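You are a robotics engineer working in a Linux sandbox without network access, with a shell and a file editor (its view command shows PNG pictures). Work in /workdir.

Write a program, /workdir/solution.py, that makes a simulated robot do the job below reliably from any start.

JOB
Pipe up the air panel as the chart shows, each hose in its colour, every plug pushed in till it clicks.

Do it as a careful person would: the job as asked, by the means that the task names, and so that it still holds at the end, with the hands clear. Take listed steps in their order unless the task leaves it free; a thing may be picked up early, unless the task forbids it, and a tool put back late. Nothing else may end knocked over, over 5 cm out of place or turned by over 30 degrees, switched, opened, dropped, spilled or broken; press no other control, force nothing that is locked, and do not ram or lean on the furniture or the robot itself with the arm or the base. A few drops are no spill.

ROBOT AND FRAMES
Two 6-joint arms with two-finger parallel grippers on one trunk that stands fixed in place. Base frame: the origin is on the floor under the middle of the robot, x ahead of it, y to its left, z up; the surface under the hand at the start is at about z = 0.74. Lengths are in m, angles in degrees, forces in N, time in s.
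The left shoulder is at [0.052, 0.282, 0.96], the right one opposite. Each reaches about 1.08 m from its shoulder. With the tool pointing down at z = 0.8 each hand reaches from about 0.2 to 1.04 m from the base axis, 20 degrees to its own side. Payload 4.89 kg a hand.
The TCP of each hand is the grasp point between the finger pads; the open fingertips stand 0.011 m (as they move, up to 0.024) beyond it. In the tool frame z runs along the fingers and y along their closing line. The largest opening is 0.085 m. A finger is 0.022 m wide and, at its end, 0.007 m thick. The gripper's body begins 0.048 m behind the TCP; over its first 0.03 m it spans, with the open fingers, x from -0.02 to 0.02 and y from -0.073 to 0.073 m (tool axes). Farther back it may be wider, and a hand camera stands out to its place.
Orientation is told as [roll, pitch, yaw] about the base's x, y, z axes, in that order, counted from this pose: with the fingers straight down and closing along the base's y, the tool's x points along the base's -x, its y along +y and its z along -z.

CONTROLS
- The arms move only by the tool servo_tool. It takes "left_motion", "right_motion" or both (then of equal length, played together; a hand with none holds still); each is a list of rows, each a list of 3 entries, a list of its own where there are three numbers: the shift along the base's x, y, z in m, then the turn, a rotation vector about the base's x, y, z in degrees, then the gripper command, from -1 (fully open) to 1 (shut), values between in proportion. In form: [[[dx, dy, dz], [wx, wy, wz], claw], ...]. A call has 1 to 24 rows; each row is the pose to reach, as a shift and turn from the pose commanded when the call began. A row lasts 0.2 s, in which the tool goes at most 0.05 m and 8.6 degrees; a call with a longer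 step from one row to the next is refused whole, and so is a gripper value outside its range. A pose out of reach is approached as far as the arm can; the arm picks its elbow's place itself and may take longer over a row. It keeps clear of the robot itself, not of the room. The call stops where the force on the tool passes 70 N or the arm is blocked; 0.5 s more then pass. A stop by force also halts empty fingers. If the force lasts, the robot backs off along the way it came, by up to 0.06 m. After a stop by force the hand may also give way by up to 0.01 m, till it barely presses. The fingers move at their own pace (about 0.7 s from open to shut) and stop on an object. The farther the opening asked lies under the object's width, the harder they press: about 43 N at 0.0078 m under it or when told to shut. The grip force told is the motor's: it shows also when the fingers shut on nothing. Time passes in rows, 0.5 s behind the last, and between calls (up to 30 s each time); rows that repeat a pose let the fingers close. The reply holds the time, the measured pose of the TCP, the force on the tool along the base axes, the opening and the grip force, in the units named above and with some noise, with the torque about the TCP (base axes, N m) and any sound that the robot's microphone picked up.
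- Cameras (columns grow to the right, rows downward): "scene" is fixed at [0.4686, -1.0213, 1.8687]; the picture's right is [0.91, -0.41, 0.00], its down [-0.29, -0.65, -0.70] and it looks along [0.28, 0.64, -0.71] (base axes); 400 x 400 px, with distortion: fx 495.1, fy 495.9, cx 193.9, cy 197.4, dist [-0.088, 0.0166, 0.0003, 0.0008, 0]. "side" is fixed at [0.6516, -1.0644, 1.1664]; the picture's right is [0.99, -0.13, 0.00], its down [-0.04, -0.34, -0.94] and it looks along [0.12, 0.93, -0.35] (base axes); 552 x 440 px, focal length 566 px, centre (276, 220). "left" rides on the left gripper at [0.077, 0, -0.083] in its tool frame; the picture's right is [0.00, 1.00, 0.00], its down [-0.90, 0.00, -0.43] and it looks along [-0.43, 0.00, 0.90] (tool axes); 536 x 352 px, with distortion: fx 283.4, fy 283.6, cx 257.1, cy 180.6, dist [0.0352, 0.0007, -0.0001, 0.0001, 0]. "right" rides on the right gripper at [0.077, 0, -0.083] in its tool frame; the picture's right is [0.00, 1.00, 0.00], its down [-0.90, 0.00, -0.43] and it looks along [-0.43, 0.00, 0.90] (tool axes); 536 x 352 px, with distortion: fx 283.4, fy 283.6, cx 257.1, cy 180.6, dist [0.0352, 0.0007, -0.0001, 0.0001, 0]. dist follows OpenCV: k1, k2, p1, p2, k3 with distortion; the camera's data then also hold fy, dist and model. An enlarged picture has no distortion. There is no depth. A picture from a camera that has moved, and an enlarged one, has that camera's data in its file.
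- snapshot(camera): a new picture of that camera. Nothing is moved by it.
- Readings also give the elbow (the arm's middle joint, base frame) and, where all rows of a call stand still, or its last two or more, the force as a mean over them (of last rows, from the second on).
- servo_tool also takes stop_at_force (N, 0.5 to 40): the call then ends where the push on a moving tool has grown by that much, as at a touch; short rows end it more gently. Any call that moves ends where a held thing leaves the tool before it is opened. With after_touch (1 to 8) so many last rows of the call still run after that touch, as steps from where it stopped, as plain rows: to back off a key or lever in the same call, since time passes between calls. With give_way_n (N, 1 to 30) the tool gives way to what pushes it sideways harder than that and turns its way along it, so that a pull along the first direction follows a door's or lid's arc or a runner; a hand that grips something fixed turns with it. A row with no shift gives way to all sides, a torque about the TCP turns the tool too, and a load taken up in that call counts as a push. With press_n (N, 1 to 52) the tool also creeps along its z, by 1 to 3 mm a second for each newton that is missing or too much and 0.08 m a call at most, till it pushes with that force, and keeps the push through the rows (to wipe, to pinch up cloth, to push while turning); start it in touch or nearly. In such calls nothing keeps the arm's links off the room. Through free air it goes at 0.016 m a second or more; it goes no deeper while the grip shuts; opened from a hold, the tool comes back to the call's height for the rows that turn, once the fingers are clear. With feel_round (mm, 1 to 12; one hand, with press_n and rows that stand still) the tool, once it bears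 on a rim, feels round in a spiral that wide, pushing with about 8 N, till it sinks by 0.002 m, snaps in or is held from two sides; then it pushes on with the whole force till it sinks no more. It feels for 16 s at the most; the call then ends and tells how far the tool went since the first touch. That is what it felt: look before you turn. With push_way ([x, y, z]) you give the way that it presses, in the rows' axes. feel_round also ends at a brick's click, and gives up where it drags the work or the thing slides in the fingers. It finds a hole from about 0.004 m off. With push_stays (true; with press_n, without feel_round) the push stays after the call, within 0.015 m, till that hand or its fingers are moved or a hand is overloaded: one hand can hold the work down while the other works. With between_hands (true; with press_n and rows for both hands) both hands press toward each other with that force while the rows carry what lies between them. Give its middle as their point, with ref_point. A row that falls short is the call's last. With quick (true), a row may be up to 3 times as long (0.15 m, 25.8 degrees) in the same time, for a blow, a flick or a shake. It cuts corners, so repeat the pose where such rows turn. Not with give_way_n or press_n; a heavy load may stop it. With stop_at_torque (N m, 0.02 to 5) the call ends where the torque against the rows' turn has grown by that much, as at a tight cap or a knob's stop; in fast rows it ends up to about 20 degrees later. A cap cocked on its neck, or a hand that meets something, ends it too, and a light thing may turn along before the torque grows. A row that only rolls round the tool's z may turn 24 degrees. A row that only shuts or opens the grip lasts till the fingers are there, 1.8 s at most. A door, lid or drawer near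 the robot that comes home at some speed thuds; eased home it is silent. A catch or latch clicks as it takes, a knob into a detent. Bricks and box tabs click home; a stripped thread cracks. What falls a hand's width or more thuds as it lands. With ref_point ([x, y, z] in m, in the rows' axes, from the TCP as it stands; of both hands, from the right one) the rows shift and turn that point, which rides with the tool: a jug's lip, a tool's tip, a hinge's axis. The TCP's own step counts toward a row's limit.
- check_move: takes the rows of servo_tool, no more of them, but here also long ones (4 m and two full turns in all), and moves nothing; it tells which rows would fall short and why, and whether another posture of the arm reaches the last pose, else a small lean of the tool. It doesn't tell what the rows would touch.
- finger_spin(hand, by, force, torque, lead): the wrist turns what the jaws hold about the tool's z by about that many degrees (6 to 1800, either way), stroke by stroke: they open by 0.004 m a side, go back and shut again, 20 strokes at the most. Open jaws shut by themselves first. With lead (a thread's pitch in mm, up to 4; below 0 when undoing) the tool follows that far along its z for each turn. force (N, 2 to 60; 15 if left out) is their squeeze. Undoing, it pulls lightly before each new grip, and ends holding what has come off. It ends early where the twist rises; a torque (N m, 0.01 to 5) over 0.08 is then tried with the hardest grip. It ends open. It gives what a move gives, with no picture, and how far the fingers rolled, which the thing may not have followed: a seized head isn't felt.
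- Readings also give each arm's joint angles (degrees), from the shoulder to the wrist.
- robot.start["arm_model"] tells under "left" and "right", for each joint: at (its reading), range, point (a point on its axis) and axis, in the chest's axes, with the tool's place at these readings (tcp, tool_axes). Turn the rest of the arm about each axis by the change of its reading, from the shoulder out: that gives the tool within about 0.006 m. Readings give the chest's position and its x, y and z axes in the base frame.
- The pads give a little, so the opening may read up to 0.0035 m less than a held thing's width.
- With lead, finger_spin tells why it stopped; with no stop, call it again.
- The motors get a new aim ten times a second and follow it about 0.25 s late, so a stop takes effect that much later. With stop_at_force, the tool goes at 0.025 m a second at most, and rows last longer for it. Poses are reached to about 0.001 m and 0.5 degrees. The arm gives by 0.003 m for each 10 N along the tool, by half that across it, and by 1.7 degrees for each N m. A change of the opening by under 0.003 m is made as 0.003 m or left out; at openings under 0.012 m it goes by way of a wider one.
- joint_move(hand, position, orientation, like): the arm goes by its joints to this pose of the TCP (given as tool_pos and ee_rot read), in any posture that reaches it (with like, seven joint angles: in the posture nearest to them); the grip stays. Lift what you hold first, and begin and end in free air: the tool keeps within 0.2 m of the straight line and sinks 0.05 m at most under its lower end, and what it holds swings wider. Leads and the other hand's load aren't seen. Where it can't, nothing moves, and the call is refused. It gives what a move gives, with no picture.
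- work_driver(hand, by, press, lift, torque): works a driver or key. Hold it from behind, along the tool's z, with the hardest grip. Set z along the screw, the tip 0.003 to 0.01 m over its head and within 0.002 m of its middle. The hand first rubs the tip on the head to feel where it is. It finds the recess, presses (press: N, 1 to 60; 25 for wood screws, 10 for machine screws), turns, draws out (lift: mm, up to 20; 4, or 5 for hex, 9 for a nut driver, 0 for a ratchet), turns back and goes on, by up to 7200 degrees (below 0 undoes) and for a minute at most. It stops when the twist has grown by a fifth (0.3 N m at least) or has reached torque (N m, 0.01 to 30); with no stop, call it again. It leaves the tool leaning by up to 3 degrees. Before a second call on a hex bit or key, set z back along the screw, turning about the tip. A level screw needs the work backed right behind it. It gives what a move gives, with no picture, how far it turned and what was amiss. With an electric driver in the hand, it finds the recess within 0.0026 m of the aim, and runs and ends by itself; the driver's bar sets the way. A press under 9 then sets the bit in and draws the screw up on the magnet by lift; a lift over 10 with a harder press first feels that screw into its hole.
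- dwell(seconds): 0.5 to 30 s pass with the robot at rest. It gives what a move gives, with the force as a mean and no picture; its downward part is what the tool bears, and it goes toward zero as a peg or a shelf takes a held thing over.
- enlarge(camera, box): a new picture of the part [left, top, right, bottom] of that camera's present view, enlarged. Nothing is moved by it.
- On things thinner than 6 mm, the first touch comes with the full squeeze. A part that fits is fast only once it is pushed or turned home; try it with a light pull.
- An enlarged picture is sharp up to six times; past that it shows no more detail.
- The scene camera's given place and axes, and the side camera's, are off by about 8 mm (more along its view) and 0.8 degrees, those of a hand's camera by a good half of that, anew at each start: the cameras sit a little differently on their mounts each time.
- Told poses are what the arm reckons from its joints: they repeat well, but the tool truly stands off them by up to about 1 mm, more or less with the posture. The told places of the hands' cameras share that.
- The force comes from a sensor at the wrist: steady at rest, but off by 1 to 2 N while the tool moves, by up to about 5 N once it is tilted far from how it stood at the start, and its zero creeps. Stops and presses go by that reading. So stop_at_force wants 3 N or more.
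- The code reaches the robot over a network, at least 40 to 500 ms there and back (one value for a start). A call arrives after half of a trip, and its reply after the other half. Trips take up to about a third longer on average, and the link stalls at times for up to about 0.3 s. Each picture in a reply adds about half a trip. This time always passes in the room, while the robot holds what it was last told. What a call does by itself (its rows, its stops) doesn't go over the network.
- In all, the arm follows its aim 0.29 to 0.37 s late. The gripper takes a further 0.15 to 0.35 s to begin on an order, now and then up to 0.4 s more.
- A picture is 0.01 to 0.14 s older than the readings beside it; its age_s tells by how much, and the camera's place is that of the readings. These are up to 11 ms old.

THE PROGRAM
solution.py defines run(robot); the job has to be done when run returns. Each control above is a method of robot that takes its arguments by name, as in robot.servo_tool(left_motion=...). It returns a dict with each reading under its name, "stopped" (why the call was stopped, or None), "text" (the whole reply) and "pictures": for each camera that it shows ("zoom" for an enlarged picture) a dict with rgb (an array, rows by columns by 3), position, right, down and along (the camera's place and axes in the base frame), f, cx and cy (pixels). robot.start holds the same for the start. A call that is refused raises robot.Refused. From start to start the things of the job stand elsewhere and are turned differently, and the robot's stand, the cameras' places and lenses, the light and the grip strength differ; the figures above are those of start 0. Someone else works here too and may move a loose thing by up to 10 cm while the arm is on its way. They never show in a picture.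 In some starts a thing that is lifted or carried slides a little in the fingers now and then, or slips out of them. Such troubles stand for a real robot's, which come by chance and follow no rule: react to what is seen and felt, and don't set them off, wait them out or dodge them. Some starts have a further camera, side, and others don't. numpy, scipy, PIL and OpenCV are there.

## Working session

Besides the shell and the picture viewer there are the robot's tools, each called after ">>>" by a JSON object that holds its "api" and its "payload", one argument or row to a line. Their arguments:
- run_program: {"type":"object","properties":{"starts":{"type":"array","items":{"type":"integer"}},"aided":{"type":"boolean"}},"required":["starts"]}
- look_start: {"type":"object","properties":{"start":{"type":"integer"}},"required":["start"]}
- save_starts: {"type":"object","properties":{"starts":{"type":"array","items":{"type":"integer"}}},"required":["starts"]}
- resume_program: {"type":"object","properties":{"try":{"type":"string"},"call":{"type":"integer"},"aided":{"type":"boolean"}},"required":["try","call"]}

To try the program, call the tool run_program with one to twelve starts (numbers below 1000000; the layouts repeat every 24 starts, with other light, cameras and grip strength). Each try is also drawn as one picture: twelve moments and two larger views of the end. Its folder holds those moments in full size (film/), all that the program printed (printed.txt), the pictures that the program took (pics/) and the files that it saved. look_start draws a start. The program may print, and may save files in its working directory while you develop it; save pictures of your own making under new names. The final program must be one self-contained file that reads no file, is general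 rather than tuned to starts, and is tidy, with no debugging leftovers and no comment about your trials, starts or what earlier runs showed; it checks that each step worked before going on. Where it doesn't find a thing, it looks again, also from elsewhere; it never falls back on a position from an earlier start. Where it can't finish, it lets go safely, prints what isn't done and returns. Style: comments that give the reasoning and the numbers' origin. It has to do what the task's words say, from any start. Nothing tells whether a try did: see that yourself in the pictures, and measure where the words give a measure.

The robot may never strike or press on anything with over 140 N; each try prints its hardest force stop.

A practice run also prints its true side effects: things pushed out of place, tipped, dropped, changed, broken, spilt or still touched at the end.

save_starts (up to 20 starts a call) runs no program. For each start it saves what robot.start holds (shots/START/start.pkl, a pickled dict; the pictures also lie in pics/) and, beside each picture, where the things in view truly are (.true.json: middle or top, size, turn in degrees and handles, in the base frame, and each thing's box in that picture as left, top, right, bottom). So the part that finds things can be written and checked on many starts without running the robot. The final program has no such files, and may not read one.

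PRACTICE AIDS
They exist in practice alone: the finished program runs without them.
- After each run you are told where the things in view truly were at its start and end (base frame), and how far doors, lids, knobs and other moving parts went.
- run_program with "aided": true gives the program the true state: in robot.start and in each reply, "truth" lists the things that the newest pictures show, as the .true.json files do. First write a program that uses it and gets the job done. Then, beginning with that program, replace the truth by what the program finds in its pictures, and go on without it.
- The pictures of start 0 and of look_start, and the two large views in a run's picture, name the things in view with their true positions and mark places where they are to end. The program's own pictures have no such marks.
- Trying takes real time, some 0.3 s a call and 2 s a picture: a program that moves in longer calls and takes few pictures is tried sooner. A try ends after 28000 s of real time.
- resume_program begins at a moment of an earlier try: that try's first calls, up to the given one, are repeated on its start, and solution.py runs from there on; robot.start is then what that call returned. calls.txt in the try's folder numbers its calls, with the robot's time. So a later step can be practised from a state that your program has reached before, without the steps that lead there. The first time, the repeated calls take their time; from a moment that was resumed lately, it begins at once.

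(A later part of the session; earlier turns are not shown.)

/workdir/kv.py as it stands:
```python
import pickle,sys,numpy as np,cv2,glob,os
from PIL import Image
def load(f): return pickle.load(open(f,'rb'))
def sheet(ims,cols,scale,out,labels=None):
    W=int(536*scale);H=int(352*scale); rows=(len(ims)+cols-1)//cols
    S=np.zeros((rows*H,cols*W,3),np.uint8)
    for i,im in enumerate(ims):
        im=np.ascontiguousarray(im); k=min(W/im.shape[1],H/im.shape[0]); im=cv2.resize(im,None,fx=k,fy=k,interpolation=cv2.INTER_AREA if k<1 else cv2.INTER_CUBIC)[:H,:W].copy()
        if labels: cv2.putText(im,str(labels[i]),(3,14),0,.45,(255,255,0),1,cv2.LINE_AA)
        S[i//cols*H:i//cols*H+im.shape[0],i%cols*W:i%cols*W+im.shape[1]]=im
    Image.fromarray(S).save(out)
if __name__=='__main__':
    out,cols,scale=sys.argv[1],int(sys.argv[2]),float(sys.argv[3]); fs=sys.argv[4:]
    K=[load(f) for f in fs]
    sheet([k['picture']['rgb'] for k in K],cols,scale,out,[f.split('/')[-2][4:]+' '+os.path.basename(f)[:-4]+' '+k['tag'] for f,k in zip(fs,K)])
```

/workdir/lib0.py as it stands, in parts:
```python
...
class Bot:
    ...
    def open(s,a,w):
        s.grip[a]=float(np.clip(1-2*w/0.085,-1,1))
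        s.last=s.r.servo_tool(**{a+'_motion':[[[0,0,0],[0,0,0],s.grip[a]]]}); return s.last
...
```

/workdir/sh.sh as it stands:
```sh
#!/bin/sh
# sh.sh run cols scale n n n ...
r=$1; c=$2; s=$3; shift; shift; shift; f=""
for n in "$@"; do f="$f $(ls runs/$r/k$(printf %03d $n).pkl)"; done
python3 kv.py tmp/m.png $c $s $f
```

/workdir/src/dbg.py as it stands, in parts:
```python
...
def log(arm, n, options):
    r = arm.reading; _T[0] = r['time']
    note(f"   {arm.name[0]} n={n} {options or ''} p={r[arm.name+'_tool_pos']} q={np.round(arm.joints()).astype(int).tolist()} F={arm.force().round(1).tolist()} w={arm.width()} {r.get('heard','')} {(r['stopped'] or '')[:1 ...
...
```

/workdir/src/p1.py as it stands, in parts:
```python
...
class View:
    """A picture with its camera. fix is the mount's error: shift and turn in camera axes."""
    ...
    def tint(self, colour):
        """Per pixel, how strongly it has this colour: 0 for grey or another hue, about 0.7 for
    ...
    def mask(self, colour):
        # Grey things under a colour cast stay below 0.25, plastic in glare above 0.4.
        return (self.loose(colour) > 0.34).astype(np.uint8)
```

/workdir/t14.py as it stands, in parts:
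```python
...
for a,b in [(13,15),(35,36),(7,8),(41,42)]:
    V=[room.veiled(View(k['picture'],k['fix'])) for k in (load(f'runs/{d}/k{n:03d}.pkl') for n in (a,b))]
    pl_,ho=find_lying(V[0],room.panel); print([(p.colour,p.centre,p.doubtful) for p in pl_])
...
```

View /workdir/tmp/m.png

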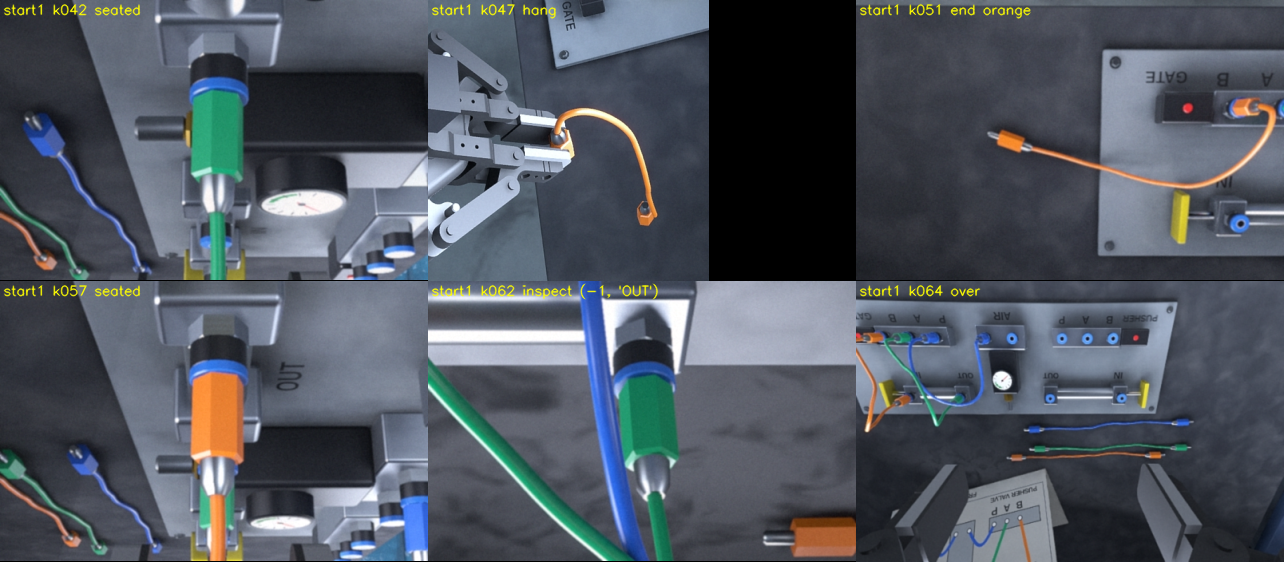

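```bash
cd /workdir; awk '/^\[3[6-9][0-9]\.|^\[4[0-9][0-9]\.|^\[5[0-8][0-9]\./' runs/012_start1/log.txt | grep -v "scan\|option" | cut -c1-200 | sed -n 1,150p
```

```text
[361.5]    l n=2 {'press_n': 9, 'push_way': [0, 0, -1], 'feel_round': 4} p=[0.6951, -0.0274, 0.8232] q=[32, 49, 95, 186, 114, 23] F=[-2.5, 0.3, 6.5] w=0.0147  stopped in row 2 (left hand): it sank and
[361.5] felt 0.0059087019713172095 [-1.0767  0.2579 -5.9087]
[362.7]    l n=1 {'stop_at_force': 22} p=[0.6951, -0.0272, 0.8174] q=[32, 50, 95, 187, 114, 23] F=[-3.3, 1.7, 14.0] w=0.0147 snap 
[362.7] push 22 -0.012142525172907544 snap 0.0147 39.7
[364.4]    l n=1  p=[0.695, -0.0272, 0.8174] q=[32, 50, 95, 187, 114, 23] F=[-2.4, -0.4, 0.5] w=0.0264  
[365.7]    l n=3  p=[0.6511, -0.0279, 0.8722] q=[35, 41, 101, 183, 115, 25] F=[-2.1, -0.9, -0.4] w=0.0264  
[365.7]    pic k076 seated
[368.7]    l n=10  p=[0.7922, 0.1212, 1.0245] q=[12, 51, 31, 72, 88, 12] F=[0.6, 0.2, 1.3] w=0.0851  
[368.7]    pic k077 end blue
[373.4]    l n=13  p=[0.7378, 0.1008, 0.8456] q=[20, 51, 58, 97, 106, -50] F=[-0.9, -1.1, 1.1] w=0.0704  
[373.4]    pic k078 close blue
[374.7]    l n=3  p=[0.8323, 0.1332, 0.8458] q=[16, 64, 34, 86, 106, -54] F=[-0.6, -0.5, 0.3] w=0.0704  
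[374.7]    pic k079 close blue
[374.7] pinpoint [0.7622 0.1853 0.7536] 108 -0.0 miss 0.11 behind 0.55 fill 0.89
[374.7] grasp [0.0469 0.234  0.0125] 108 0 moved [-0.0003 -0.0007 -0.    ] 0.0 0 -45 0.025 True
[378.0]    l n=11  p=[0.7663, 0.1729, 0.8011] q=[19, 67, 39, 74, 124, -43] F=[-1.5, -2.6, 1.2] w=0.0255  
[379.0]    l n=1  p=[0.7661, 0.1726, 0.7866] q=[19, 67, 40, 76, 124, -43] F=[-1.8, -2.3, 1.0] w=0.0255  
[380.4]    l n=1 {'stop_at_force': 5} p=[0.7653, 0.1715, 0.7788] q=[20, 67, 41, 77, 124, -43] F=[-6.5, -4.5, -1.1] w=0.0249  stopped in row 1 (left hand): the force on the tool changed by as much as w
[380.4] down [-0.001  -0.0013  0.0079]
[380.4] SETBACK the fingers came down on something
[380.4]    pic k080 setback
[381.4]    l n=1  p=[0.7652, 0.1714, 0.779] q=[20, 68, 40, 77, 124, -43] F=[-6.7, -5.1, -1.0] w=0.0249  
[382.4]    l n=2  p=[0.7668, 0.1729, 0.8196] q=[19, 65, 39, 73, 124, -43] F=[-2.5, -2.5, 0.4] w=0.0255  
[385.9]    l n=14  p=[0.7935, 0.1226, 1.0258] q=[12, 52, 30, 72, 88, 12] F=[0.7, 0.3, 0.9] w=0.0847  
[385.9]    pic k081 end blue
[389.0]    l n=3  p=[0.8311, 0.0242, 1.0273] q=[19, 56, 25, 86, 91, 18] F=[-0.5, 0.2, 0.3] w=0.0847  
[389.0]    pic k082 end blue
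[393.6]    l n=13  p=[0.7353, 0.1008, 0.8454] q=[20, 51, 59, 97, 106, -51] F=[-0.9, -0.7, 0.5] w=0.07  
[393.6]    pic k083 close blue
[394.9]    l n=3  p=[0.8304, 0.1311, 0.8455] q=[16, 64, 35, 87, 106, -55] F=[-0.9, -0.8, 0.5] w=0.07  
[394.9]    pic k084 close blue
[394.9] pinpoint [0.7625 0.1852 0.7537] 108 0.1 miss 0.11 behind 0.54 fill 0.89
[394.9] grasp [0.0472 0.2339 0.0141] 108 0 moved [ 0.     -0.0004  0.0016] 0.0 0 -45 0.025 True
[398.3]    l n=11  p=[0.7659, 0.172, 0.8022] q=[20, 66, 39, 74, 124, -42] F=[-2.4, -2.5, 1.1] w=0.0244  
[399.1]    l n=1  p=[0.7661, 0.1718, 0.7887] q=[20, 67, 40, 75, 124, -43] F=[-1.9, -2.6, 1.0] w=0.0244  
[400.6]    l n=1 {'stop_at_force': 5} p=[0.7655, 0.1715, 0.776] q=[20, 68, 40, 77, 124, -43] F=[-5.0, -4.2, 0.5] w=0.024  stopped in row 1 (left hand): the force on the tool changed by as much as was 
[400.6] down [-0.0011 -0.0012  0.0036]
[401.9]    l n=1  p=[0.7667, 0.172, 0.777] q=[20, 68, 40, 76, 124, -43] F=[-3.2, -2.9, 0.5] w=0.0147  
[402.8]    l n=1  p=[0.7665, 0.1724, 0.7969] q=[20, 67, 40, 75, 124, -43] F=[-2.2, -2.5, 0.4] w=0.0147  
[402.8]    pic k085 held
[402.8] measure 0.93 [-0.1209  0.5205 -0.5509] [ 0.6274  0.2423 -0.8847] w 0.0147 behind 0.12
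[402.8] hold slant 45 covered 3 past -0.9
[408.3]    l n=21  p=[0.7543, 0.1843, 0.8426] q=[16, 48, 67, 106, 113, -71] F=[-1.7, -1.0, 0.9] w=0.0  stopped in row 17 (left hand): the held thing left the tool; the commanded pose is now the measur
[408.3] SETBACK the left arm was stopped: stopped in row 17 (left hand): the held thing left the tool; the commanded pose is now the measured one
[408.3]    pic k086 setback
[409.8]    l n=1  p=[0.7543, 0.1841, 0.8426] q=[16, 48, 67, 106, 113, -70] F=[-1.4, -1.3, 0.7] w=0.026  
[410.9]    l n=2  p=[0.7538, 0.1844, 0.8823] q=[16, 46, 65, 101, 113, -71] F=[-1.0, -1.3, 0.4] w=0.026  
[414.4]    l n=14  p=[0.7919, 0.1213, 1.0238] q=[12, 51, 31, 72, 88, 12] F=[0.5, 0.7, 0.9] w=0.0851  
[414.4]    pic k087 end blue
[417.6]    l n=3  p=[0.8312, 0.025, 1.0275] q=[19, 56, 26, 86, 92, 18] F=[-0.1, 0.5, 0.8] w=0.0851  
[417.6]    pic k088 end blue
[422.5]    l n=10  p=[0.7739, 0.0729, 0.8454] q=[19, 63, 35, 80, 100, -27] F=[0.1, -0.5, 1.1] w=0.0704  
[422.5]    pic k089 close blue
[423.7]    l n=2  p=[0.8287, 0.147, 0.8466] q=[13, 68, 25, 76, 101, -32] F=[-0.6, -0.6, 0.8] w=0.0704  
[423.7]    pic k090 close blue
[423.7] pinpoint [0.7627 0.1606 0.7537] 132 3.0 miss 0.14 behind 0.55 fill 0.89
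[423.7] grasp [0.0474 0.2093 0.0141] 132 3 moved [-0.0001  0.0001  0.0016] 0.3 0 -40 0.025 True
[426.0]    l n=3  p=[0.7686, 0.1547, 0.8042] q=[16, 72, 24, 63, 109, -26] F=[-0.5, -1.7, 1.4] w=0.0253  
[426.9]    l n=1  p=[0.7692, 0.1534, 0.79] q=[16, 73, 24, 64, 108, -26] F=[-0.9, -1.4, 1.2] w=0.0253  
[428.2]    l n=1 {'stop_at_force': 5} p=[0.7697, 0.1531, 0.7831] q=[16, 73, 24, 65, 109, -26] F=[-1.7, -2.3, 2.3] w=0.0249  stopped in row 1 (left hand): the force on the tool changed by as much as wa
[428.2] down [-0.0003  0.0005  0.0093]
[428.2] SETBACK the fingers came down on something
[428.2]    pic k091 setback
[429.2]    l n=1  p=[0.7698, 0.1531, 0.7833] q=[16, 73, 24, 65, 109, -26] F=[-1.0, -2.1, 1.9] w=0.0249  
[430.3]    l n=2  p=[0.7696, 0.1533, 0.823] q=[16, 72, 21, 60, 108, -26] F=[-0.8, -1.5, 1.3] w=0.0253  
[433.1]    l n=11  p=[0.7919, 0.1212, 1.0243] q=[12, 51, 30, 72, 88, 12] F=[0.7, 0.4, 0.8] w=0.0847  
[433.1]    pic k092 end blue
[435.8]    l n=3  p=[0.8312, 0.0248, 1.0276] q=[19, 55, 26, 86, 91, 19] F=[0.4, 0.2, 0.9] w=0.0847  
[435.8]    pic k093 end blue
[439.1]    l n=5  p=[0.7888, -0.0942, 1.0243] q=[26, 56, 27, 93, 88, -9] F=[0.4, 0.5, 0.8] w=0.0847  
[439.1]    pic k094 end blue
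[444.0]    l n=8  p=[0.774, 0.0731, 0.846] q=[19, 63, 34, 79, 99, -27] F=[0.3, -0.7, 2.0] w=0.07  
[444.0]    pic k095 close blue
[445.2]    l n=2  p=[0.8294, 0.1474, 0.8465] q=[13, 68, 25, 76, 100, -33] F=[-0.2, -0.7, 1.6] w=0.07  
[445.2]    pic k096 close blue
[445.2] pinpoint [0.7627 0.1606 0.7533] 132 3.1 miss 0.15 behind 0.54 fill 0.89
[445.2] grasp [0.0474 0.2092 0.0125] 132 0 moved [-0.0004 -0.0002 -0.    ] 0.72 0 -33 0.025 True
[448.4]    l n=10  p=[0.769, 0.1535, 0.8023] q=[16, 68, 32, 71, 107, -28] F=[0.0, -1.5, 1.2] w=0.0249  
[449.2]    l n=1  p=[0.7692, 0.1536, 0.7886] q=[16, 68, 33, 72, 106, -28] F=[-0.8, -1.4, 1.2] w=0.0249  
[450.5]    l n=1 {'stop_at_force': 5} p=[0.7696, 0.1536, 0.7823] q=[16, 68, 34, 73, 107, -28] F=[-1.2, -0.9, 1.8] w=0.0249  stopped in row 1 (left hand): the force on the tool changed by as much as wa
[450.5] down [0.0001 0.0007 0.0101]
[450.5] SETBACK the fingers came down on something
[450.5]    pic k097 setback
[451.4]    l n=1  p=[0.7696, 0.1537, 0.7825] q=[16, 69, 33, 73, 107, -28] F=[-0.8, -1.2, 1.6] w=0.0249  
[452.6]    l n=2  p=[0.7689, 0.1535, 0.8223] q=[16, 67, 31, 69, 106, -28] F=[-0.8, -1.2, 1.1] w=0.0249  
[455.5]    l n=11  p=[0.7915, 0.121, 1.0241] q=[12, 52, 30, 72, 88, 12] F=[0.2, 0.6, 1.0] w=0.0851  
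[455.5]    pic k098 end blue
[458.2]    l n=3  p=[0.831, 0.0238, 1.0275] q=[19, 56, 25, 86, 92, 19] F=[0.6, -0.1, 0.9] w=0.0851  
[458.2]    pic k099 end blue
[460.8]    l n=5  p=[0.7881, -0.0944, 1.0245] q=[26, 56, 26, 92, 89, -9] F=[0.2, 0.9, 0.6] w=0.0851  
[460.8]    pic k100 end blue
[465.5]    l n=5  p=[0.664, -0.1748, 1.0282] q=[36, 52, 33, 88, 93, 36] F=[0.0, -0.1, 0.8] w=0.0851  
[465.5]    pic k101 end blue
[470.5]    l n=9  p=[0.8124, 0.0182, 0.8515] q=[16, 69, 22, 79, 80, 37] F=[0.6, 0.0, 1.3] w=0.0704  
[470.5]    pic k102 close blue
[471.8]    l n=2  p=[0.8104, 0.0928, 0.8521] q=[12, 60, 39, 86, 82, 33] F=[1.0, 0.2, 1.0] w=0.0704  
[471.8]    pic k103 close blue
[471.8] SETBACK the plug is not where it was seen
[471.8]    pic k104 setback
[472.9]    l n=1  p=[0.8103, 0.0927, 0.8518] q=[12, 60, 39, 86, 82, 33] F=[0.8, 0.2, 1.0] w=0.0704  
[473.9]    l n=2  p=[0.8106, 0.0926, 0.8914] q=[12, 59, 35, 81, 82, 33] F=[1.0, 0.6, 1.3] w=0.0704  
[475.9]    l n=6  p=[0.7911, 0.1204, 1.0245] q=[12, 51, 31, 72, 88, 12] F=[0.3, 0.3, 1.1] w=0.0851  
[475.9]    pic k105 end blue
[478.6]    l n=3  p=[0.8313, 0.0235, 1.0279] q=[19, 56, 25, 85, 91, 19] F=[-0.3, 0.1, 0.6] w=0.0851  
[478.6]    pic k106 end blue
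[481.6]    l n=5  p=[0.7886, -0.0945, 1.0246] q=[26, 56, 26, 92, 89, -9] F=[0.1, 0.9, 0.9] w=0.0851  
[481.6]    pic k107 end blue
[485.9]    l n=5  p=[0.6638, -0.1754, 1.0277] q=[36, 52, 33, 88, 93, 36] F=[0.0, 0.3, 1.1] w=0.0851  
[485.9]    pic k108 end blue
[490.9]    l n=9  p=[0.8124, 0.0181, 0.8518] q=[16, 69, 23, 79, 80, 38] F=[1.2, 0.7, 1.5] w=0.0704  
[490.9]    pic k109 close blue
[493.0]    l n=2  p=[0.8103, 0.091, 0.8521] q=[12, 60, 39, 86, 82, 33] F=[0.7, 0.5, 1.5] w=0.0704  
[493.0]    pic k110 close blue
[493.0] SETBACK the plug is not where it was seen
[493.0]    pic k111 setback
[494.9]    l n=1  p=[0.8094, 0.0923, 0.8515] q=[12, 60, 39, 87, 82, 33] F=[0.8, 0.4, 1.5] w=0.0704  
[496.0]    l n=2  p=[0.8095, 0.0924, 0.8911] q=[12, 59, 36, 82, 82, 33] F=[1.0, 0.6, 1.1] w=0.0704  
[497.9]    l n=6  p=[0.7918, 0.1205, 1.0242] q=[12, 52, 30, 72, 88, 12] F=[0.6, 0.1, 1.3] w=0.0851  
[497.9]    pic k112 end blue
[500.6]    l n=3  p=[0.8311, 0.024, 1.0275] q=[19, 56, 24, 85, 92, 19] F=[-0.3, -0.2, 0.8] w=0.0851  
[500.6]    pic k113 end blue
[503.8]    l n=5  p=[0.7884, -0.0954, 1.024] q=[26, 56, 27, 93, 88, -9] F=[0.3, 0.8, 0.7] w=0.0851  
[503.8]    pic k114 end blue
[507.6]    l n=5  p=[0.664, -0.1751, 1.0274] q=[36, 51, 33, 89, 93, 36] F=[0.3, 0.3, 0.8] w=0.0851  
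[507.6]    pic k115 end blue
[511.7]    l n=5  p=[0.6238, 0.0236, 1.0243] q=[22, 32, 65, 87, 86, 22] F=[0.1, 0.0, 1.4] w=0.0851  
[511.7]    pic k116 end blue
[514.2]    l n=7  p=[0.8127, 0.0184, 0.8515] q=[16, 69, 23, 79, 80, 38] F=[0.9, 0.4, 1.6] w=0.0704  
[514.2]    pic k117 close blue
[515.4]    l n=2  p=[0.8098, 0.0924, 0.851] q=[12, 60, 39, 87, 81, 33] F=[0.5, -0.2, 1.8] w=0.0704  
[515.4]    pic k118 close blue
[515.4] SETBACK the plug is not where it was seen
[515.4]    pic k119 setback
[516.5]    l n=1  p=[0.8101, 0.0924, 0.8514] q=[12, 60, 39, 87, 81, 33] F=[0.6, 0.1, 1.6] w=0.0704  
[517.6]    l n=2  p=[0.8104, 0.0923, 0.8918] q=[12, 59, 35, 82, 82, 33] F=[1.0, 0.2, 1.4] w=0.0704  
[519.5]    l n=6  p=[0.7915, 0.1203, 1.024] q=[12, 52, 30, 72, 88, 12] F=[0.8, -0.2, 1.1] w=0.0851  
[519.5]    pic k120 end blue
[522.2]    l n=3  p=[0.8304, 0.0231, 1.0277] q=[19, 56, 25, 85, 91, 19] F=[-0.8, 0.3, 1.3] w=0.0851  
[522.2]    pic k121 end blue
[525.2]    l n=5  p=[0.7886, -0.0949, 1.0239] q=[26, 56, 27, 93, 89, -9] F=[0.1, 0.6, 1.0] w=0.0851  
[525.2]    pic k122 end blue
[529.1]    l n=5  p=[0.6643, -0.1754, 1.0272] q=[36, 52, 33, 88, 93, 36] F=[-0.1, 0.0, 0.8] w=0.0851  
[529.1]    pic k123 end blue
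[533.0]    l n=5  p=[0.6243, 0.0237, 1.0244] q=[22, 32, 65, 87, 86, 22] F=[0.7, 0.1, 1.6] w=0.0851  
[533.0]    pic k124 end blue
[536.4]    l n=10  p=[0.7728, 0.072, 0.845] q=[19, 63, 35, 80, 100, -27] F=[-0.3, -1.1, 1.5] w=0.0704  
[536.4]    pic k125 close blue
[537.5]    l n=2  p=[0.8287, 0.1458, 0.8458] q=[14, 68, 25, 76, 101, -33] F=[-0.7, -0.6, 1.2] w=0.0704  
[537.5]    pic k126 close blue
[537.5] pinpoint [0.7629 0.1605 0.7537] 132 2.9 miss 0.12 behind 0.55 fill 0.89
```

```bash
cd /workdir; ./sh.sh 012_start1 3 0.9 77 78 80 85 86 91 97 98 101
```

```text
(no output)
```

View /workdir/tmp/m.png

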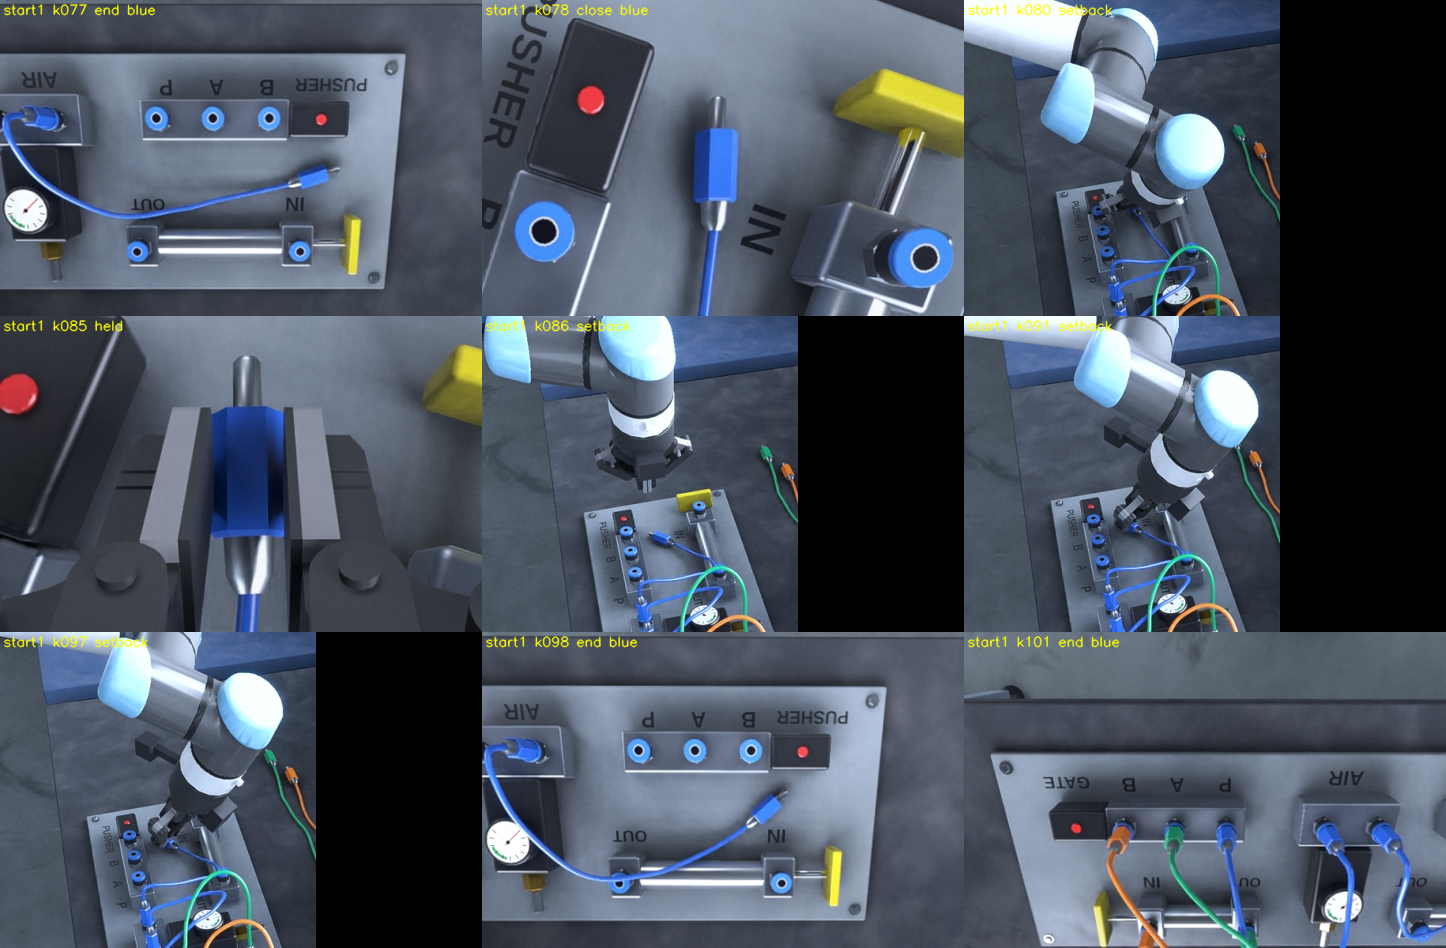

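```bash
cd /workdir; cat > lg.sh <<'E'
#!/bin/sh
# lg.sh RUN from to [all]
if [ -n "$4" ]; then F="^NOTHING"; else F="   [rl] n="; fi
awk -v a=$2 -v b=$3 '{t=substr($1,2)+0; if (t>=a && t<=b) print}' runs/$1/log.txt | grep -v "$F" | cut -c1-${W:-210}
E
chmod +x lg.sh; ./lg.sh 012_start5 0 600 | grep -v "option\|hold sl\|approach\|ring\|probe\|felt\|push\|down" | head -120
```

```text
[4.3]    pic k001 over
[8.9]    pic k002 cal
[15.2]    pic k003 cal
[19.3]    pic k004 cal
[21.9]    pic k005 cal
[21.9] cal 30 [-0.0002  0.0015 -0.0091 -0.0043  0.0013 -0.0005] [0.7152 0.0009 0.7393] -0.02533106842325481 0.0001367017306488066
[21.9] cal 33 [-0.0001  0.0016 -0.0092 -0.0043  0.0011 -0.    ] [0.7153 0.0009 0.7393] -0.06097688756058091 0.00015691907466256052
[26.5]    pic k006 chart
[30.5]    pic k007 survey blue
[30.5] scan [ 0.9548 -0.4193  0.7393] [('blue', [0.313, -0.288, 0.007], 102, True, 0.6), ('blue', [0.323, -0.325, 0.007], -80, False, 0.91), ('green', [0.309, -0.377, 0.007], 89, True, 0.5), ('green', [0.315, -
[34.7]    pic k008 survey blue
[34.7] scan [ 0.9552 -0.0993  0.7393] [('blue', [0.18, 0.025, 0.007], -90, False, 0.96), ('blue', [0.267, -0.006, 0.006], 95, False, 0.94), ('blue', [0.305, -0.266, 0.007], -67, True, 0.55), ('blue', [0.312, -0
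[38.5]    pic k009 close blue
[41.0]    pic k010 close blue
[41.0] pinpoint [ 0.9822 -0.0055  0.745 ] 96 0.8 miss 0.16 behind 0.52 fill 0.87
[41.0] grasp [ 0.2669 -0.0061  0.0065] 96 0 moved [ 0.0004 -0.      0.    ] 0.8 -20 -45 0.032 True
[52.9]    pic k011 held
[52.9] measure 0.69 [ 1.4944 -0.1306 -0.653 ] [-2.8754 -0.4532 -2.9068] w 0.0151 behind 0.24
[66.7]    pic k012 hang
[74.0]    pic k013 port (-1, 'AIR')
[74.0] measure 0.76 [0.433  0.6123 0.0049] [-1.754   2.293  -0.2532] w 0.0151 behind 0.22
[74.0]    pic k014 port (-1, 'AIR')
[86.2]    pic k015 seated
[90.1]    pic k016 end blue
[90.1] scan [ 0.7411 -0.1698  0.7393] [('blue', [0.01, 0.022, 0.012], 175, True, 0.56), ('blue', [0.044, -0.231, 0.012], -111, False, 0.96), ('blue', [0.049, 0.0, 0.013], 138, True, 0.56), ('blue', [0.066, -0.0
[94.5]    pic k017 end blue
[94.5] scan [ 0.8561 -0.0735  0.7393] [('blue', [0.043, -0.231, 0.012], -108, False, 0.96), ('blue', [0.179, 0.025, 0.006], -89, False, 0.95), ('green', [0.168, -0.046, 0.006], 61, False, 0.95), ('green', [0.22
[99.8]    pic k018 close blue
[102.3]    pic k019 close blue
[102.3] pinpoint [ 0.7584 -0.2299  0.7529] -113 0.9 miss 0.12 behind 0.49 fill 0.88
[102.3] grasp [ 0.0434 -0.2308  0.0125] -113 0 moved [-0.0004  0.      0.    ] 3.1 0 -20 0.025 False
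[113.2]    pic k020 held
[113.2] measure 0.83 [ 0.1235  0.2525 -2.7766] [0.2955 0.2506 0.4908] w 0.0149 behind 0.24
[129.2]    pic k021 end blue
[129.2] scan [ 0.7411 -0.1698  0.7393] [('blue', [0.01, 0.02, 0.012], 166, True, 0.59), ('blue', [0.05, -0.244, 0.012], -102, False, 0.97), ('blue', [0.057, -0.018, 0.013], -55, True, 0.59), ('green', [0.168, -
[133.5]    pic k022 end blue
[133.5] scan [ 0.8561 -0.0735  0.7393] [('blue', [0.049, -0.245, 0.012], -101, False, 0.97), ('blue', [0.179, 0.025, 0.007], -91, False, 0.94), ('blue', [0.179, 0.056, 0.006], 120, True, 0.54), ('green', [0.168
[139.0]    pic k023 close blue
[141.6]    pic k024 close blue
[141.6] pinpoint [ 0.7648 -0.2427  0.7532] -104 0.7 miss 0.12 behind 0.48 fill 0.88
[141.6] grasp [ 0.0498 -0.2436  0.0125] -104 0 moved [-0.0002  0.0004  0.    ] 3.1 0 0 0.025 False
[151.0]    pic k025 held
[151.0] measure 0.76 [ 1.3624  0.0151 -3.0581] [-0.4659  0.0712  0.0415] w 0.0149 behind 0.36
[166.8]    pic k026 end blue
[166.8] scan [ 0.7411 -0.1698  0.7393] [('blue', [0.011, 0.02, 0.012], 166, True, 0.59), ('blue', [0.052, -0.242, 0.012], -103, False, 0.97), ('blue', [0.059, -0.019, 0.013], -55, True, 0.57), ('green', [0.169,
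[170.7]    pic k027 end blue
[170.7] scan [ 0.8561 -0.0735  0.7393] [('blue', [0.051, -0.243, 0.012], -101, False, 0.97), ('blue', [0.179, 0.025, 0.006], -90, False, 0.94), ('green', [0.168, -0.046, 0.006], 60, False, 0.95), ('green', [0.2
[176.1]    pic k028 close blue
[178.5]    pic k029 close blue
[178.5] pinpoint [ 0.766  -0.2411  0.7528] -103 0.8 miss 0.13 behind 0.48 fill 0.88
[178.5] grasp [ 0.051  -0.242   0.0125] -103 0 moved [-0.0005 -0.      0.    ] 3.1 0 0 0.025 False
[188.9]    pic k030 held
[188.9] measure 0.76 [ 1.0583  0.5103 -2.3583] [-1.6109  0.1865 -0.2528] w 0.0149 behind 0.36
[204.9]    pic k031 end blue
[204.9] scan [ 0.7411 -0.1698  0.7393] [('blue', [0.012, 0.021, 0.012], 164, True, 0.58), ('blue', [0.052, -0.242, 0.012], -103, False, 0.97), ('blue', [0.079, -0.09, 0.013], 79, True, 0.52), ('green', [0.168, 
[208.8]    pic k032 end blue
[208.8] scan [ 0.8561 -0.0735  0.7393] [('blue', [0.052, -0.243, 0.012], -101, False, 0.97), ('blue', [0.18, 0.025, 0.006], -90, False, 0.93), ('green', [0.168, -0.046, 0.006], 60, False, 0.95), ('green', [0.22
[214.4]    pic k033 close blue
[216.9]    pic k034 close blue
[216.9] pinpoint [ 0.7668 -0.241   0.753 ] -103 0.6 miss 0.14 behind 0.48 fill 0.88
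[216.9] grasp [ 0.0518 -0.2419  0.0125] -103 0 moved [-0.0003  0.0001  0.    ] 3.1 0 0 0.025 False
[227.1]    pic k035 held
[227.1] measure 0.72 [ 0.8418  0.2402 -3.0781] [ 0.0485  0.334  -0.091 ] w 0.0149 behind 0.28
[242.9]    pic k036 end blue
[242.9] scan [ 0.7411 -0.1698  0.7393] [('blue', [0.012, 0.019, 0.013], 164, True, 0.58), ('blue', [0.044, -0.002, 0.013], 125, True, 0.55), ('blue', [0.052, -0.24, 0.012], -102, False, 0.97), ('blue', [0.06, -
[247.8]    pic k037 end blue
[247.8] scan [ 0.8561 -0.0735  0.7393] [('blue', [0.052, -0.241, 0.012], -102, False, 0.97), ('blue', [0.179, 0.025, 0.006], -89, False, 0.94), ('blue', [0.18, 0.054, 0.006], 61, True, 0.54), ('green', [0.168, 
[253.2]    pic k038 close blue
[255.7]    pic k039 close blue
[255.7] pinpoint [ 0.7666 -0.2393  0.7523] -103 0.6 miss 0.12 behind 0.47 fill 0.88
[255.7] grasp [ 0.0516 -0.2402  0.0125] -103 0 moved [-0.0005  0.0002  0.    ] 3.1 0 0 0.025 False
[265.7]    pic k040 held
[265.7] measure 0.72 [ 0.9649  0.2717 -3.2121] [-0.374  0.213  0.123] w 0.0149 behind 0.25
[281.5]    pic k041 end blue
[281.5] scan [ 0.7411 -0.1698  0.7393] [('blue', [0.012, 0.02, 0.013], 163, True, 0.57), ('blue', [0.051, -0.24, 0.012], -103, False, 0.97), ('blue', [0.061, -0.019, 0.013], 125, True, 0.57), ('blue', [0.079, -
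[286.4]    pic k042 end blue
[286.4] scan [ 0.8561 -0.0735  0.7393] [('blue', [0.051, -0.241, 0.012], -102, False, 0.97), ('blue', [0.179, 0.025, 0.007], -89, False, 0.94), ('green', [0.168, -0.046, 0.006], 61, False, 0.95), ('green', [0.2
[291.8]    pic k043 close blue
[294.3]    pic k044 close blue
[294.3] pinpoint [ 0.7663 -0.2389  0.7527] -103 0.0 miss 0.13 behind 0.47 fill 0.88
[294.3] grasp [ 0.0513 -0.2398  0.0125] -103 0 moved [0.     0.0002 0.    ] 3.1 0 0 0.025 False
[304.6]    pic k045 held
[304.6] measure 0.76 [ 0.5559  0.0885 -2.4493] [-1.8555 -0.1208 -0.5621] w 0.0149 behind 0.22
[320.7]    pic k046 end blue
[320.7] scan [ 0.7411 -0.1698  0.7393] [('blue', [0.01, 0.02, 0.012], 166, True, 0.58), ('blue', [0.027, 0.013, 0.013], 148, True, 0.57), ('blue', [0.049, -0.24, 0.013], -103, False, 0.97), ('green', [0.168, -0
[324.7]    pic k047 end blue
[324.7] scan [ 0.8561 -0.0735  0.7393] [('blue', [0.049, -0.24, 0.012], -102, False, 0.97), ('blue', [0.179, 0.025, 0.006], -89, False, 0.94), ('green', [0.168, -0.046, 0.006], 61, False, 0.95), ('green', [0.22
[329.9]    pic k048 close blue
[332.3]    pic k049 close blue
[332.3] pinpoint [ 0.7643 -0.2388  0.7527] -104 0.7 miss 0.14 behind 0.48 fill 0.88
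[332.3] grasp [ 0.0493 -0.2397  0.0125] -104 0 moved [ 0.0003 -0.0001 -0.    ] 3.1 0 0 0.025 False
[342.7]    pic k050 held
[342.7] measure 0.72 [ 0.7681  0.0378 -3.031 ] [-1.143   0.2762 -0.6106] w 0.0149 behind 0.35
[358.5]    pic k051 end blue
[358.5] scan [ 0.7411 -0.1698  0.7393] [('blue', [0.012, 0.02, 0.012], 164, True, 0.57), ('blue', [0.05, -0.239, 0.012], -103, False, 0.97), ('blue', [0.061, -0.019, 0.013], 125, True, 0.57), ('blue', [0.08, -0
[362.8]    pic k052 end blue
[362.8] scan [ 0.8561 -0.0735  0.7393] [('blue', [0.049, -0.239, 0.012], -102, False, 0.97), ('blue', [0.179, 0.025, 0.006], -88, False, 0.94), ('green', [0.168, -0.046, 0.006], 60, False, 0.95), ('green', [0.2
[368.0]    pic k053 close blue
[370.4]    pic k054 close blue
[370.4] pinpoint [ 0.7647 -0.2379  0.7528] -104 0.7 miss 0.14 behind 0.48 fill 0.88
[370.4] grasp [ 0.0497 -0.2387  0.0125] -104 0 moved [-0.0004  0.0002  0.    ] 3.1 0 0 0.025 False
[380.5]    pic k055 held
[380.5] measure 0.79 [-0.1467  0.1613 -2.6946] [-1.0667 -0.0163 -0.4115] w 0.0149 behind 0.21
[396.2]    pic k056 end blue
[396.2] scan [ 0.7411 -0.1698  0.7393] [('blue', [0.012, 0.019, 0.013], 164, True, 0.58), ('blue', [0.05, -0.241, 0.012], -102, False, 0.97), ('blue', [0.06, -0.02, 0.013], -55, True, 0.57), ('blue', [0.078, -0
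[400.7]    pic k057 end blue
[400.7] scan [ 0.8561 -0.0735  0.7393] [('blue', [0.05, -0.242, 0.012], -102, False, 0.97), ('blue', [0.179, 0.059, 0.006], 118, True, 0.55), ('blue', [0.179, 0.025, 0.006], -92, False, 0.95), ('green', [0.168,
[405.9]    pic k058 close blue
[408.4]    pic k059 close blue
[408.4] pinpoint [ 0.765 -0.24   0.753] -103 0.5 miss 0.11 behind 0.47 fill 0.88
[408.4] grasp [ 0.05   -0.2409  0.0125] -103 0 moved [-0.0003  0.0002  0.    ] 3.1 0 0 0.025 False
[418.7]    pic k060 held
[418.7] measure 0.72 [ 0.9839  0.0453 -2.7242] [ 0.0951  0.0935 -0.1165] w 0.0149 behind 0.32
[434.7]    pic k061 survey green
[434.7] scan [ 0.9548 -0.4193  0.7393] [('green', [0.251, -0.295, 0.006], -32, False, 0.96), ('orange', [0.192, -0.458, 0.006], -89, False, 0.96)]
[441.4]    pic k062 close green
[443.9]    pic k063 close green
[443.9] pinpoint [ 0.9658 -0.2935  0.7451] -32 0.1 miss 0.12 behind 0.57 fill 0.88
[443.9] grasp [ 0.2508 -0.2942  0.0065] -32 0 moved [-0.0005  0.0005  0.    ] 0.0 0 -45 0.025 True
[453.2]    pic k064 held
```

```bash
cd /workdir; W=330 ./lg.sh 012_start5 540 700 | grep -v "hold sl\|approach\|ring\|probe\|felt\|push\|down" | head -40; echo; W=330 ./lg.sh 012_start4 0 1200 | grep -B4 "not where" | grep -v "pic.*setback" | head -70
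```

```text
[546.5]    pic k075 seated
[551.4]    pic k076 survey orange
[551.4] scan [ 0.9548 -0.4193  0.7393] [('orange', [0.192, -0.458, 0.007], -88, False, 0.96)]
[551.4] option [ 0.9067 -0.4569  0.7458] 0.0 (0, -45, True)
[557.1]    pic k077 close orange
[559.8]    pic k078 close orange
[559.8] pinpoint [ 0.9064 -0.4569  0.7452] -88 -0.5 miss 0.13 behind 0.65 fill 0.88
[559.8] grasp [ 0.1917 -0.4576  0.0065] -88 0 moved [-0.0003  0.     -0.    ] 0.0 0 -45 0.025 True
[569.4]    pic k079 held
[569.4] measure 0.66 [-0.1562 -0.1125 -0.8091] [ 3.6451 -0.7157  0.9751] w 0.0151 behind 0.34
[581.3]    pic k080 hang
[588.6]    pic k081 port (-1, 'B')
[588.6] measure 0.93 [ 1.5106  0.6342 -0.4751] [-0.4256  1.0984  0.5687] w 0.0149 behind 0.27
[588.6]    pic k082 port (-1, 'B')
[601.4]    pic k083 seated
[605.3]    pic k084 end orange
[605.3] scan [ 0.741  -0.3398  0.7393] [('blue', [0.051, -0.239, 0.013], -104, False, 0.97), ('orange', [0.051, -0.404, 0.006], -103, False, 0.95)]
[605.3] option [ 0.7653 -0.4027  0.7458] 0.0 (0, -45, True)
[610.2]    pic k085 close orange
[612.8]    pic k086 close orange
[612.8] pinpoint [ 0.765  -0.4028  0.7428] -102 -5.0 miss 1.61 behind 0.65 fill 0.51
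[612.8] SETBACK the plug is not where it was seen
[612.8]    pic k087 setback
[621.0]    pic k088 end orange
[621.0] scan [ 0.741  -0.3398  0.7393] [('blue', [0.051, -0.239, 0.013], -104, False, 0.97), ('orange', [0.05, -0.404, 0.006], -101, False, 0.95)]
[621.0] option [ 0.7652 -0.4027  0.7458] 2.5 (0, -45, True)
[623.9]    pic k089 end orange
[623.9] scan [ 0.856  -0.2435  0.7393] [('blue', [0.051, -0.239, 0.013], -104, False, 0.97), ('orange', [0.05, -0.403, 0.006], -102, False, 0.96)]
[623.9] option [ 0.765  -0.4026  0.7457] 7.5 (0, -45, True)
[629.1]    pic k090 close orange
[631.8]    pic k091 close orange
[631.8] pinpoint [ 0.7622 -0.4055  0.7335] -75 65.5 miss 1.73 behind -0.24 fill 0.5
[631.8] SETBACK the plug is not where it was seen
[631.8]    pic k092 setback
[640.3]    pic k093 end orange
[640.3] scan [ 0.741  -0.3398  0.7393] [('blue', [0.051, -0.239, 0.013], -105, False, 0.97), ('orange', [0.05, -0.404, 0.006], -103, False, 0.95)]
[640.3] option [ 0.7652 -0.4029  0.7458] 5.0 (0, -45, True)
[643.3]    pic k094 end orange
[643.3] scan [ 0.856  -0.2435  0.7393] [('blue', [0.05, -0.239, 0.012], -103, False, 0.97), ('orange', [0.05, -0.404, 0.006], -102, False, 0.96)]
[643.3] option [ 0.7648 -0.4031  0.7457] 10.0 (0, -45, True)

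[231.4] option [ 0.6869 -0.2206  0.7512] 15.0 None
[231.4] option [ 0.7415 -0.2263  0.7518] 3.9 (20, -20, False)
[235.7]    pic k041 close blue
[237.5]    pic k042 close blue
[237.5] SETBACK the plug is not where it was seen
--
[252.8] option [ 0.6904 -0.2215  0.7515] 0.5 (0, -45, True)
[252.8] option [ 0.7408 -0.2267  0.7517] 6.4 (20, -20, False)
[256.4]    pic k048 close blue
[259.1]    pic k049 close blue
[259.1] SETBACK the plug is not where it was seen
--
[275.4] option [ 0.741  -0.2268  0.7517] 11.8 (20, -20, False)
[275.4] option [ 0.7451 -0.2458  0.7517] 17.5 None
[279.8]    pic k055 close blue
[281.6]    pic k056 close blue
[281.6] SETBACK the plug is not where it was seen
--
[295.9] option [ 0.6937 -0.2224  0.7514] 5.5 (0, -45, True)
[295.9] option [ 0.7415 -0.2268  0.7517] 6.4 (20, -20, False)
[299.6]    pic k062 close blue
[301.4]    pic k063 close blue
[301.4] SETBACK the plug is not where it was seen
--
[321.3]    pic k069 end blue
[321.3] scan [ 0.5251 -0.2245  0.7391] []
[325.4]    pic k070 close blue
[328.1]    pic k071 close blue
[328.1] SETBACK the plug is not where it was seen
--
[498.2] scan [ 0.807  -0.3946  0.7391] [('blue', [0.055, -0.237, 0.012], -94, True, 0.97), ('orange', [0.058, -0.396, 0.006], -100, False, 0.76)]
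[498.2] option [ 0.7237 -0.5464  0.7455] 5.0 (0, -45, True)
[502.5]    pic k098 close orange
[504.3]    pic k099 close orange
[504.3] SETBACK the plug is not where it was seen
--
[513.8] scan [ 0.807  -0.3946  0.7391] [('blue', [0.055, -0.237, 0.013], -94, False, 0.98), ('orange', [0.058, -0.396, 0.006], -103, False, 0.7)]
[513.8] option [ 0.7237 -0.5461  0.7455] 7.5 (0, -45, True)
[517.6]    pic k103 close orange
[519.4]    pic k104 close orange
[519.4] SETBACK the plug is not where it was seen
--
[530.6]    pic k108 end orange
[530.6] scan [ 0.781  -0.2468  0.7391] [('blue', [0.042, -0.022, 0.013], 135, True, 0.53), ('blue', [0.054, -0.24, 0.012], -88, False, 0.97), ('blue', [0.221, -0.004, 0.007], -94, False, 0.96), ('blue', [0.224, 0.035, 0.007], 85, True, 0.53), ('green', [0.11, -0.056, 0.013], 100, True, 0.65), ('green', [0.204, 0.052, 0.006], -10
[535.2]    pic k109 close orange
[537.0]    pic k110 close orange
[537.0] SETBACK the plug is not where it was seen
--
[554.5]    pic k116 end orange
[554.5] scan [ 0.5251 -0.3945  0.7391] []
[559.6]    pic k117 close orange
[561.4]    pic k118 close orange
[561.4] SETBACK the plug is not where it was seen
--
[578.2]    pic k124 end orange
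[578.2] scan [ 0.5251 -0.3945  0.7391] []
[582.1]    pic k125 close orange
[583.9]    pic k126 close orange
[583.9] SETBACK the plug is not where it was seen
--
[601.4]    pic k132 end orange
[601.4] scan [ 0.5251 -0.3945  0.7391] []
[605.9]    pic k133 close orange
[607.8]    pic k134 close orange
[607.8] SETBACK the plug is not where it was seen
--
[626.0]    pic k140 end orange
[626.0] scan [ 0.5251 -0.3945  0.7391] []
[629.8]    pic k141 close orange
[632.5]    pic k142 close orange
```

```bash
cd /workdir; ./sh.sh 012_start5 3 0.8 84 85 86; cp tmp/m.png tmp/a.png; ./sh.sh 012_start4 3 0.8 40 41 42 97 98 99; python -c "
from PIL import Image
a=Image.open('tmp/a.png');b=Image.open('tmp/m.png');c=Image.new('RGB',(max(a.width,b.width),a.height+b.height));c.paste(a,(0,0));c.paste(b,(0,a.height));c.save('tmp/m.png')"
```

```text
(no output)
```

View /workdir/tmp/m.png

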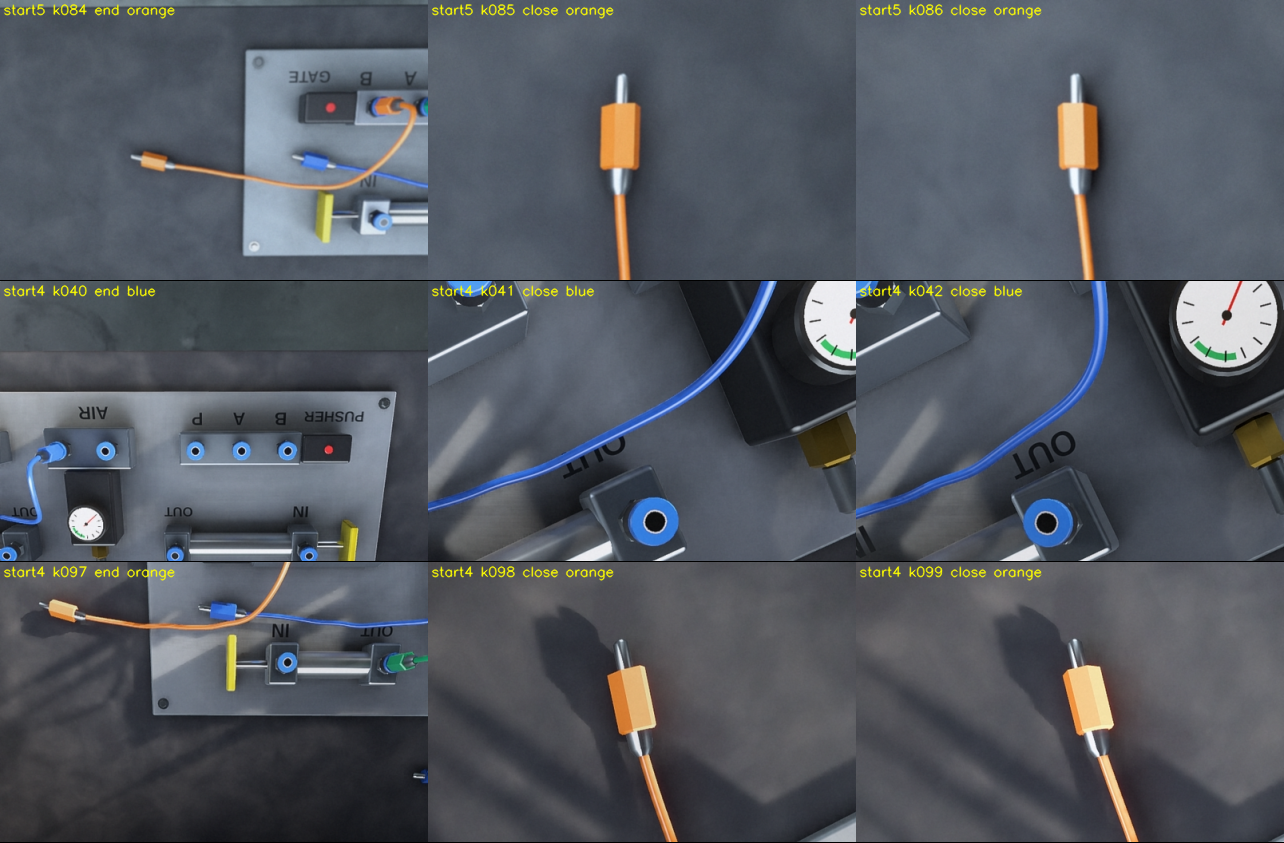

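```bash
cd /workdir; cat > t15.py <<'E'
from ev import *
import cv2
out=[]
for d,n in [('012_start5',85),('012_start5',86),('012_start4',98),('012_start4',99),('012_start4',97)]:
    k=load(f'runs/{d}/k{n:03d}.pkl'); v=View(k['picture'],k['fix'])
    m=v.mask('orange'); 
    y,x={85:(152,240),86:(152,277),98:(172,255),99:(172,290),97:(62,80)}[n]
    print(d,n)
    for dx in range(-24,25,6):
        p=v.rgb[y,x+dx].astype(np.float32); h=cv2.cvtColor(p[None,None],cv2.COLOR_RGB2HSV)[0,0]
        print('  ',p.astype(int),round(float(h[0])),round(float(h[1]),2),round(float(v.tint('orange')[y,x+dx]),2),end=';')
    print()
    out.append(np.concatenate([v.rgb,np.repeat(m[...,None]*255,3,2)],1))
cv2.imwrite('tmp/m.png',np.concatenate(out[:4])[...,::-1])
E
python t15.py
```

```text
012_start5 85
   [143  99  66] 26 0.54 0.48;   [236 154  66] 31 0.72 0.67;   [236 153  68] 30 0.71 0.66;   [240 168  89] 31 0.63 0.59;   [237 170  95] 32 0.6 0.56;   [238 170  97] 31 0.59 0.56;   [237 167  91] 31 0.62 0.57;   [221 146  74] 29 0.67 0.62;   [156  93  54] 23 0.65 0.58;
012_start5 86
   [185 141 100] 29 0.46 0.42;   [238 180 116] 31 0.51 0.47;   [242 210 164] 35 0.32 0.26;   [242 208 160] 35 0.34 0.31;   [241 207 159] 35 0.34 0.31;   [242 204 154] 34 0.36 0.35;   [184  97  25] 27 0.86 0.78;   [185 100  25] 28 0.86 0.79;   [140  78  33] 25 0.76 0.68;
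012_start4 98
   [210 140  80] 28 0.62 0.6;   [215 126  50] 28 0.77 0.71;   [217 126  52] 27 0.76 0.7;   [245 186 121] 31 0.51 0.51;   [228 179 118] 33 0.48 0.45;   [227 179 118] 34 0.48 0.45;   [227 180 120] 34 0.47 0.44;   [222 183 126] 36 0.43 0.32;   [209 181 143] 35 0.32 0.3;
012_start4 99
   [182 121  70] 27 0.62 0.57;   [242 151  70] 28 0.71 0.66;   [244 202 139] 36 0.43 0.32;   [243 204 140] 37 0.42 0.26;   [245 204 143] 36 0.42 0.32;   [244 206 146] 37 0.4 0.26;   [244 224 165] 45 0.32 0.0;   [244 225 167] 45 0.32 0.0;   [255 238 186] 45 0.27 0.0;
012_start4 97
   [53 47 55] 285 0.15 0.0;   [203 140  84] 28 0.59 0.55;   [226 163  96] 31 0.58 0.54;   [227 183 125] 34 0.45 0.42;   [225 184 126] 35 0.44 0.4;   [223 183 125] 36 0.44 0.35;   [241 223 178] 43 0.26 0.0;   [103  93  99] 324 0.1 0.0;   [59 55 57] 330 0.07 0.0;
```

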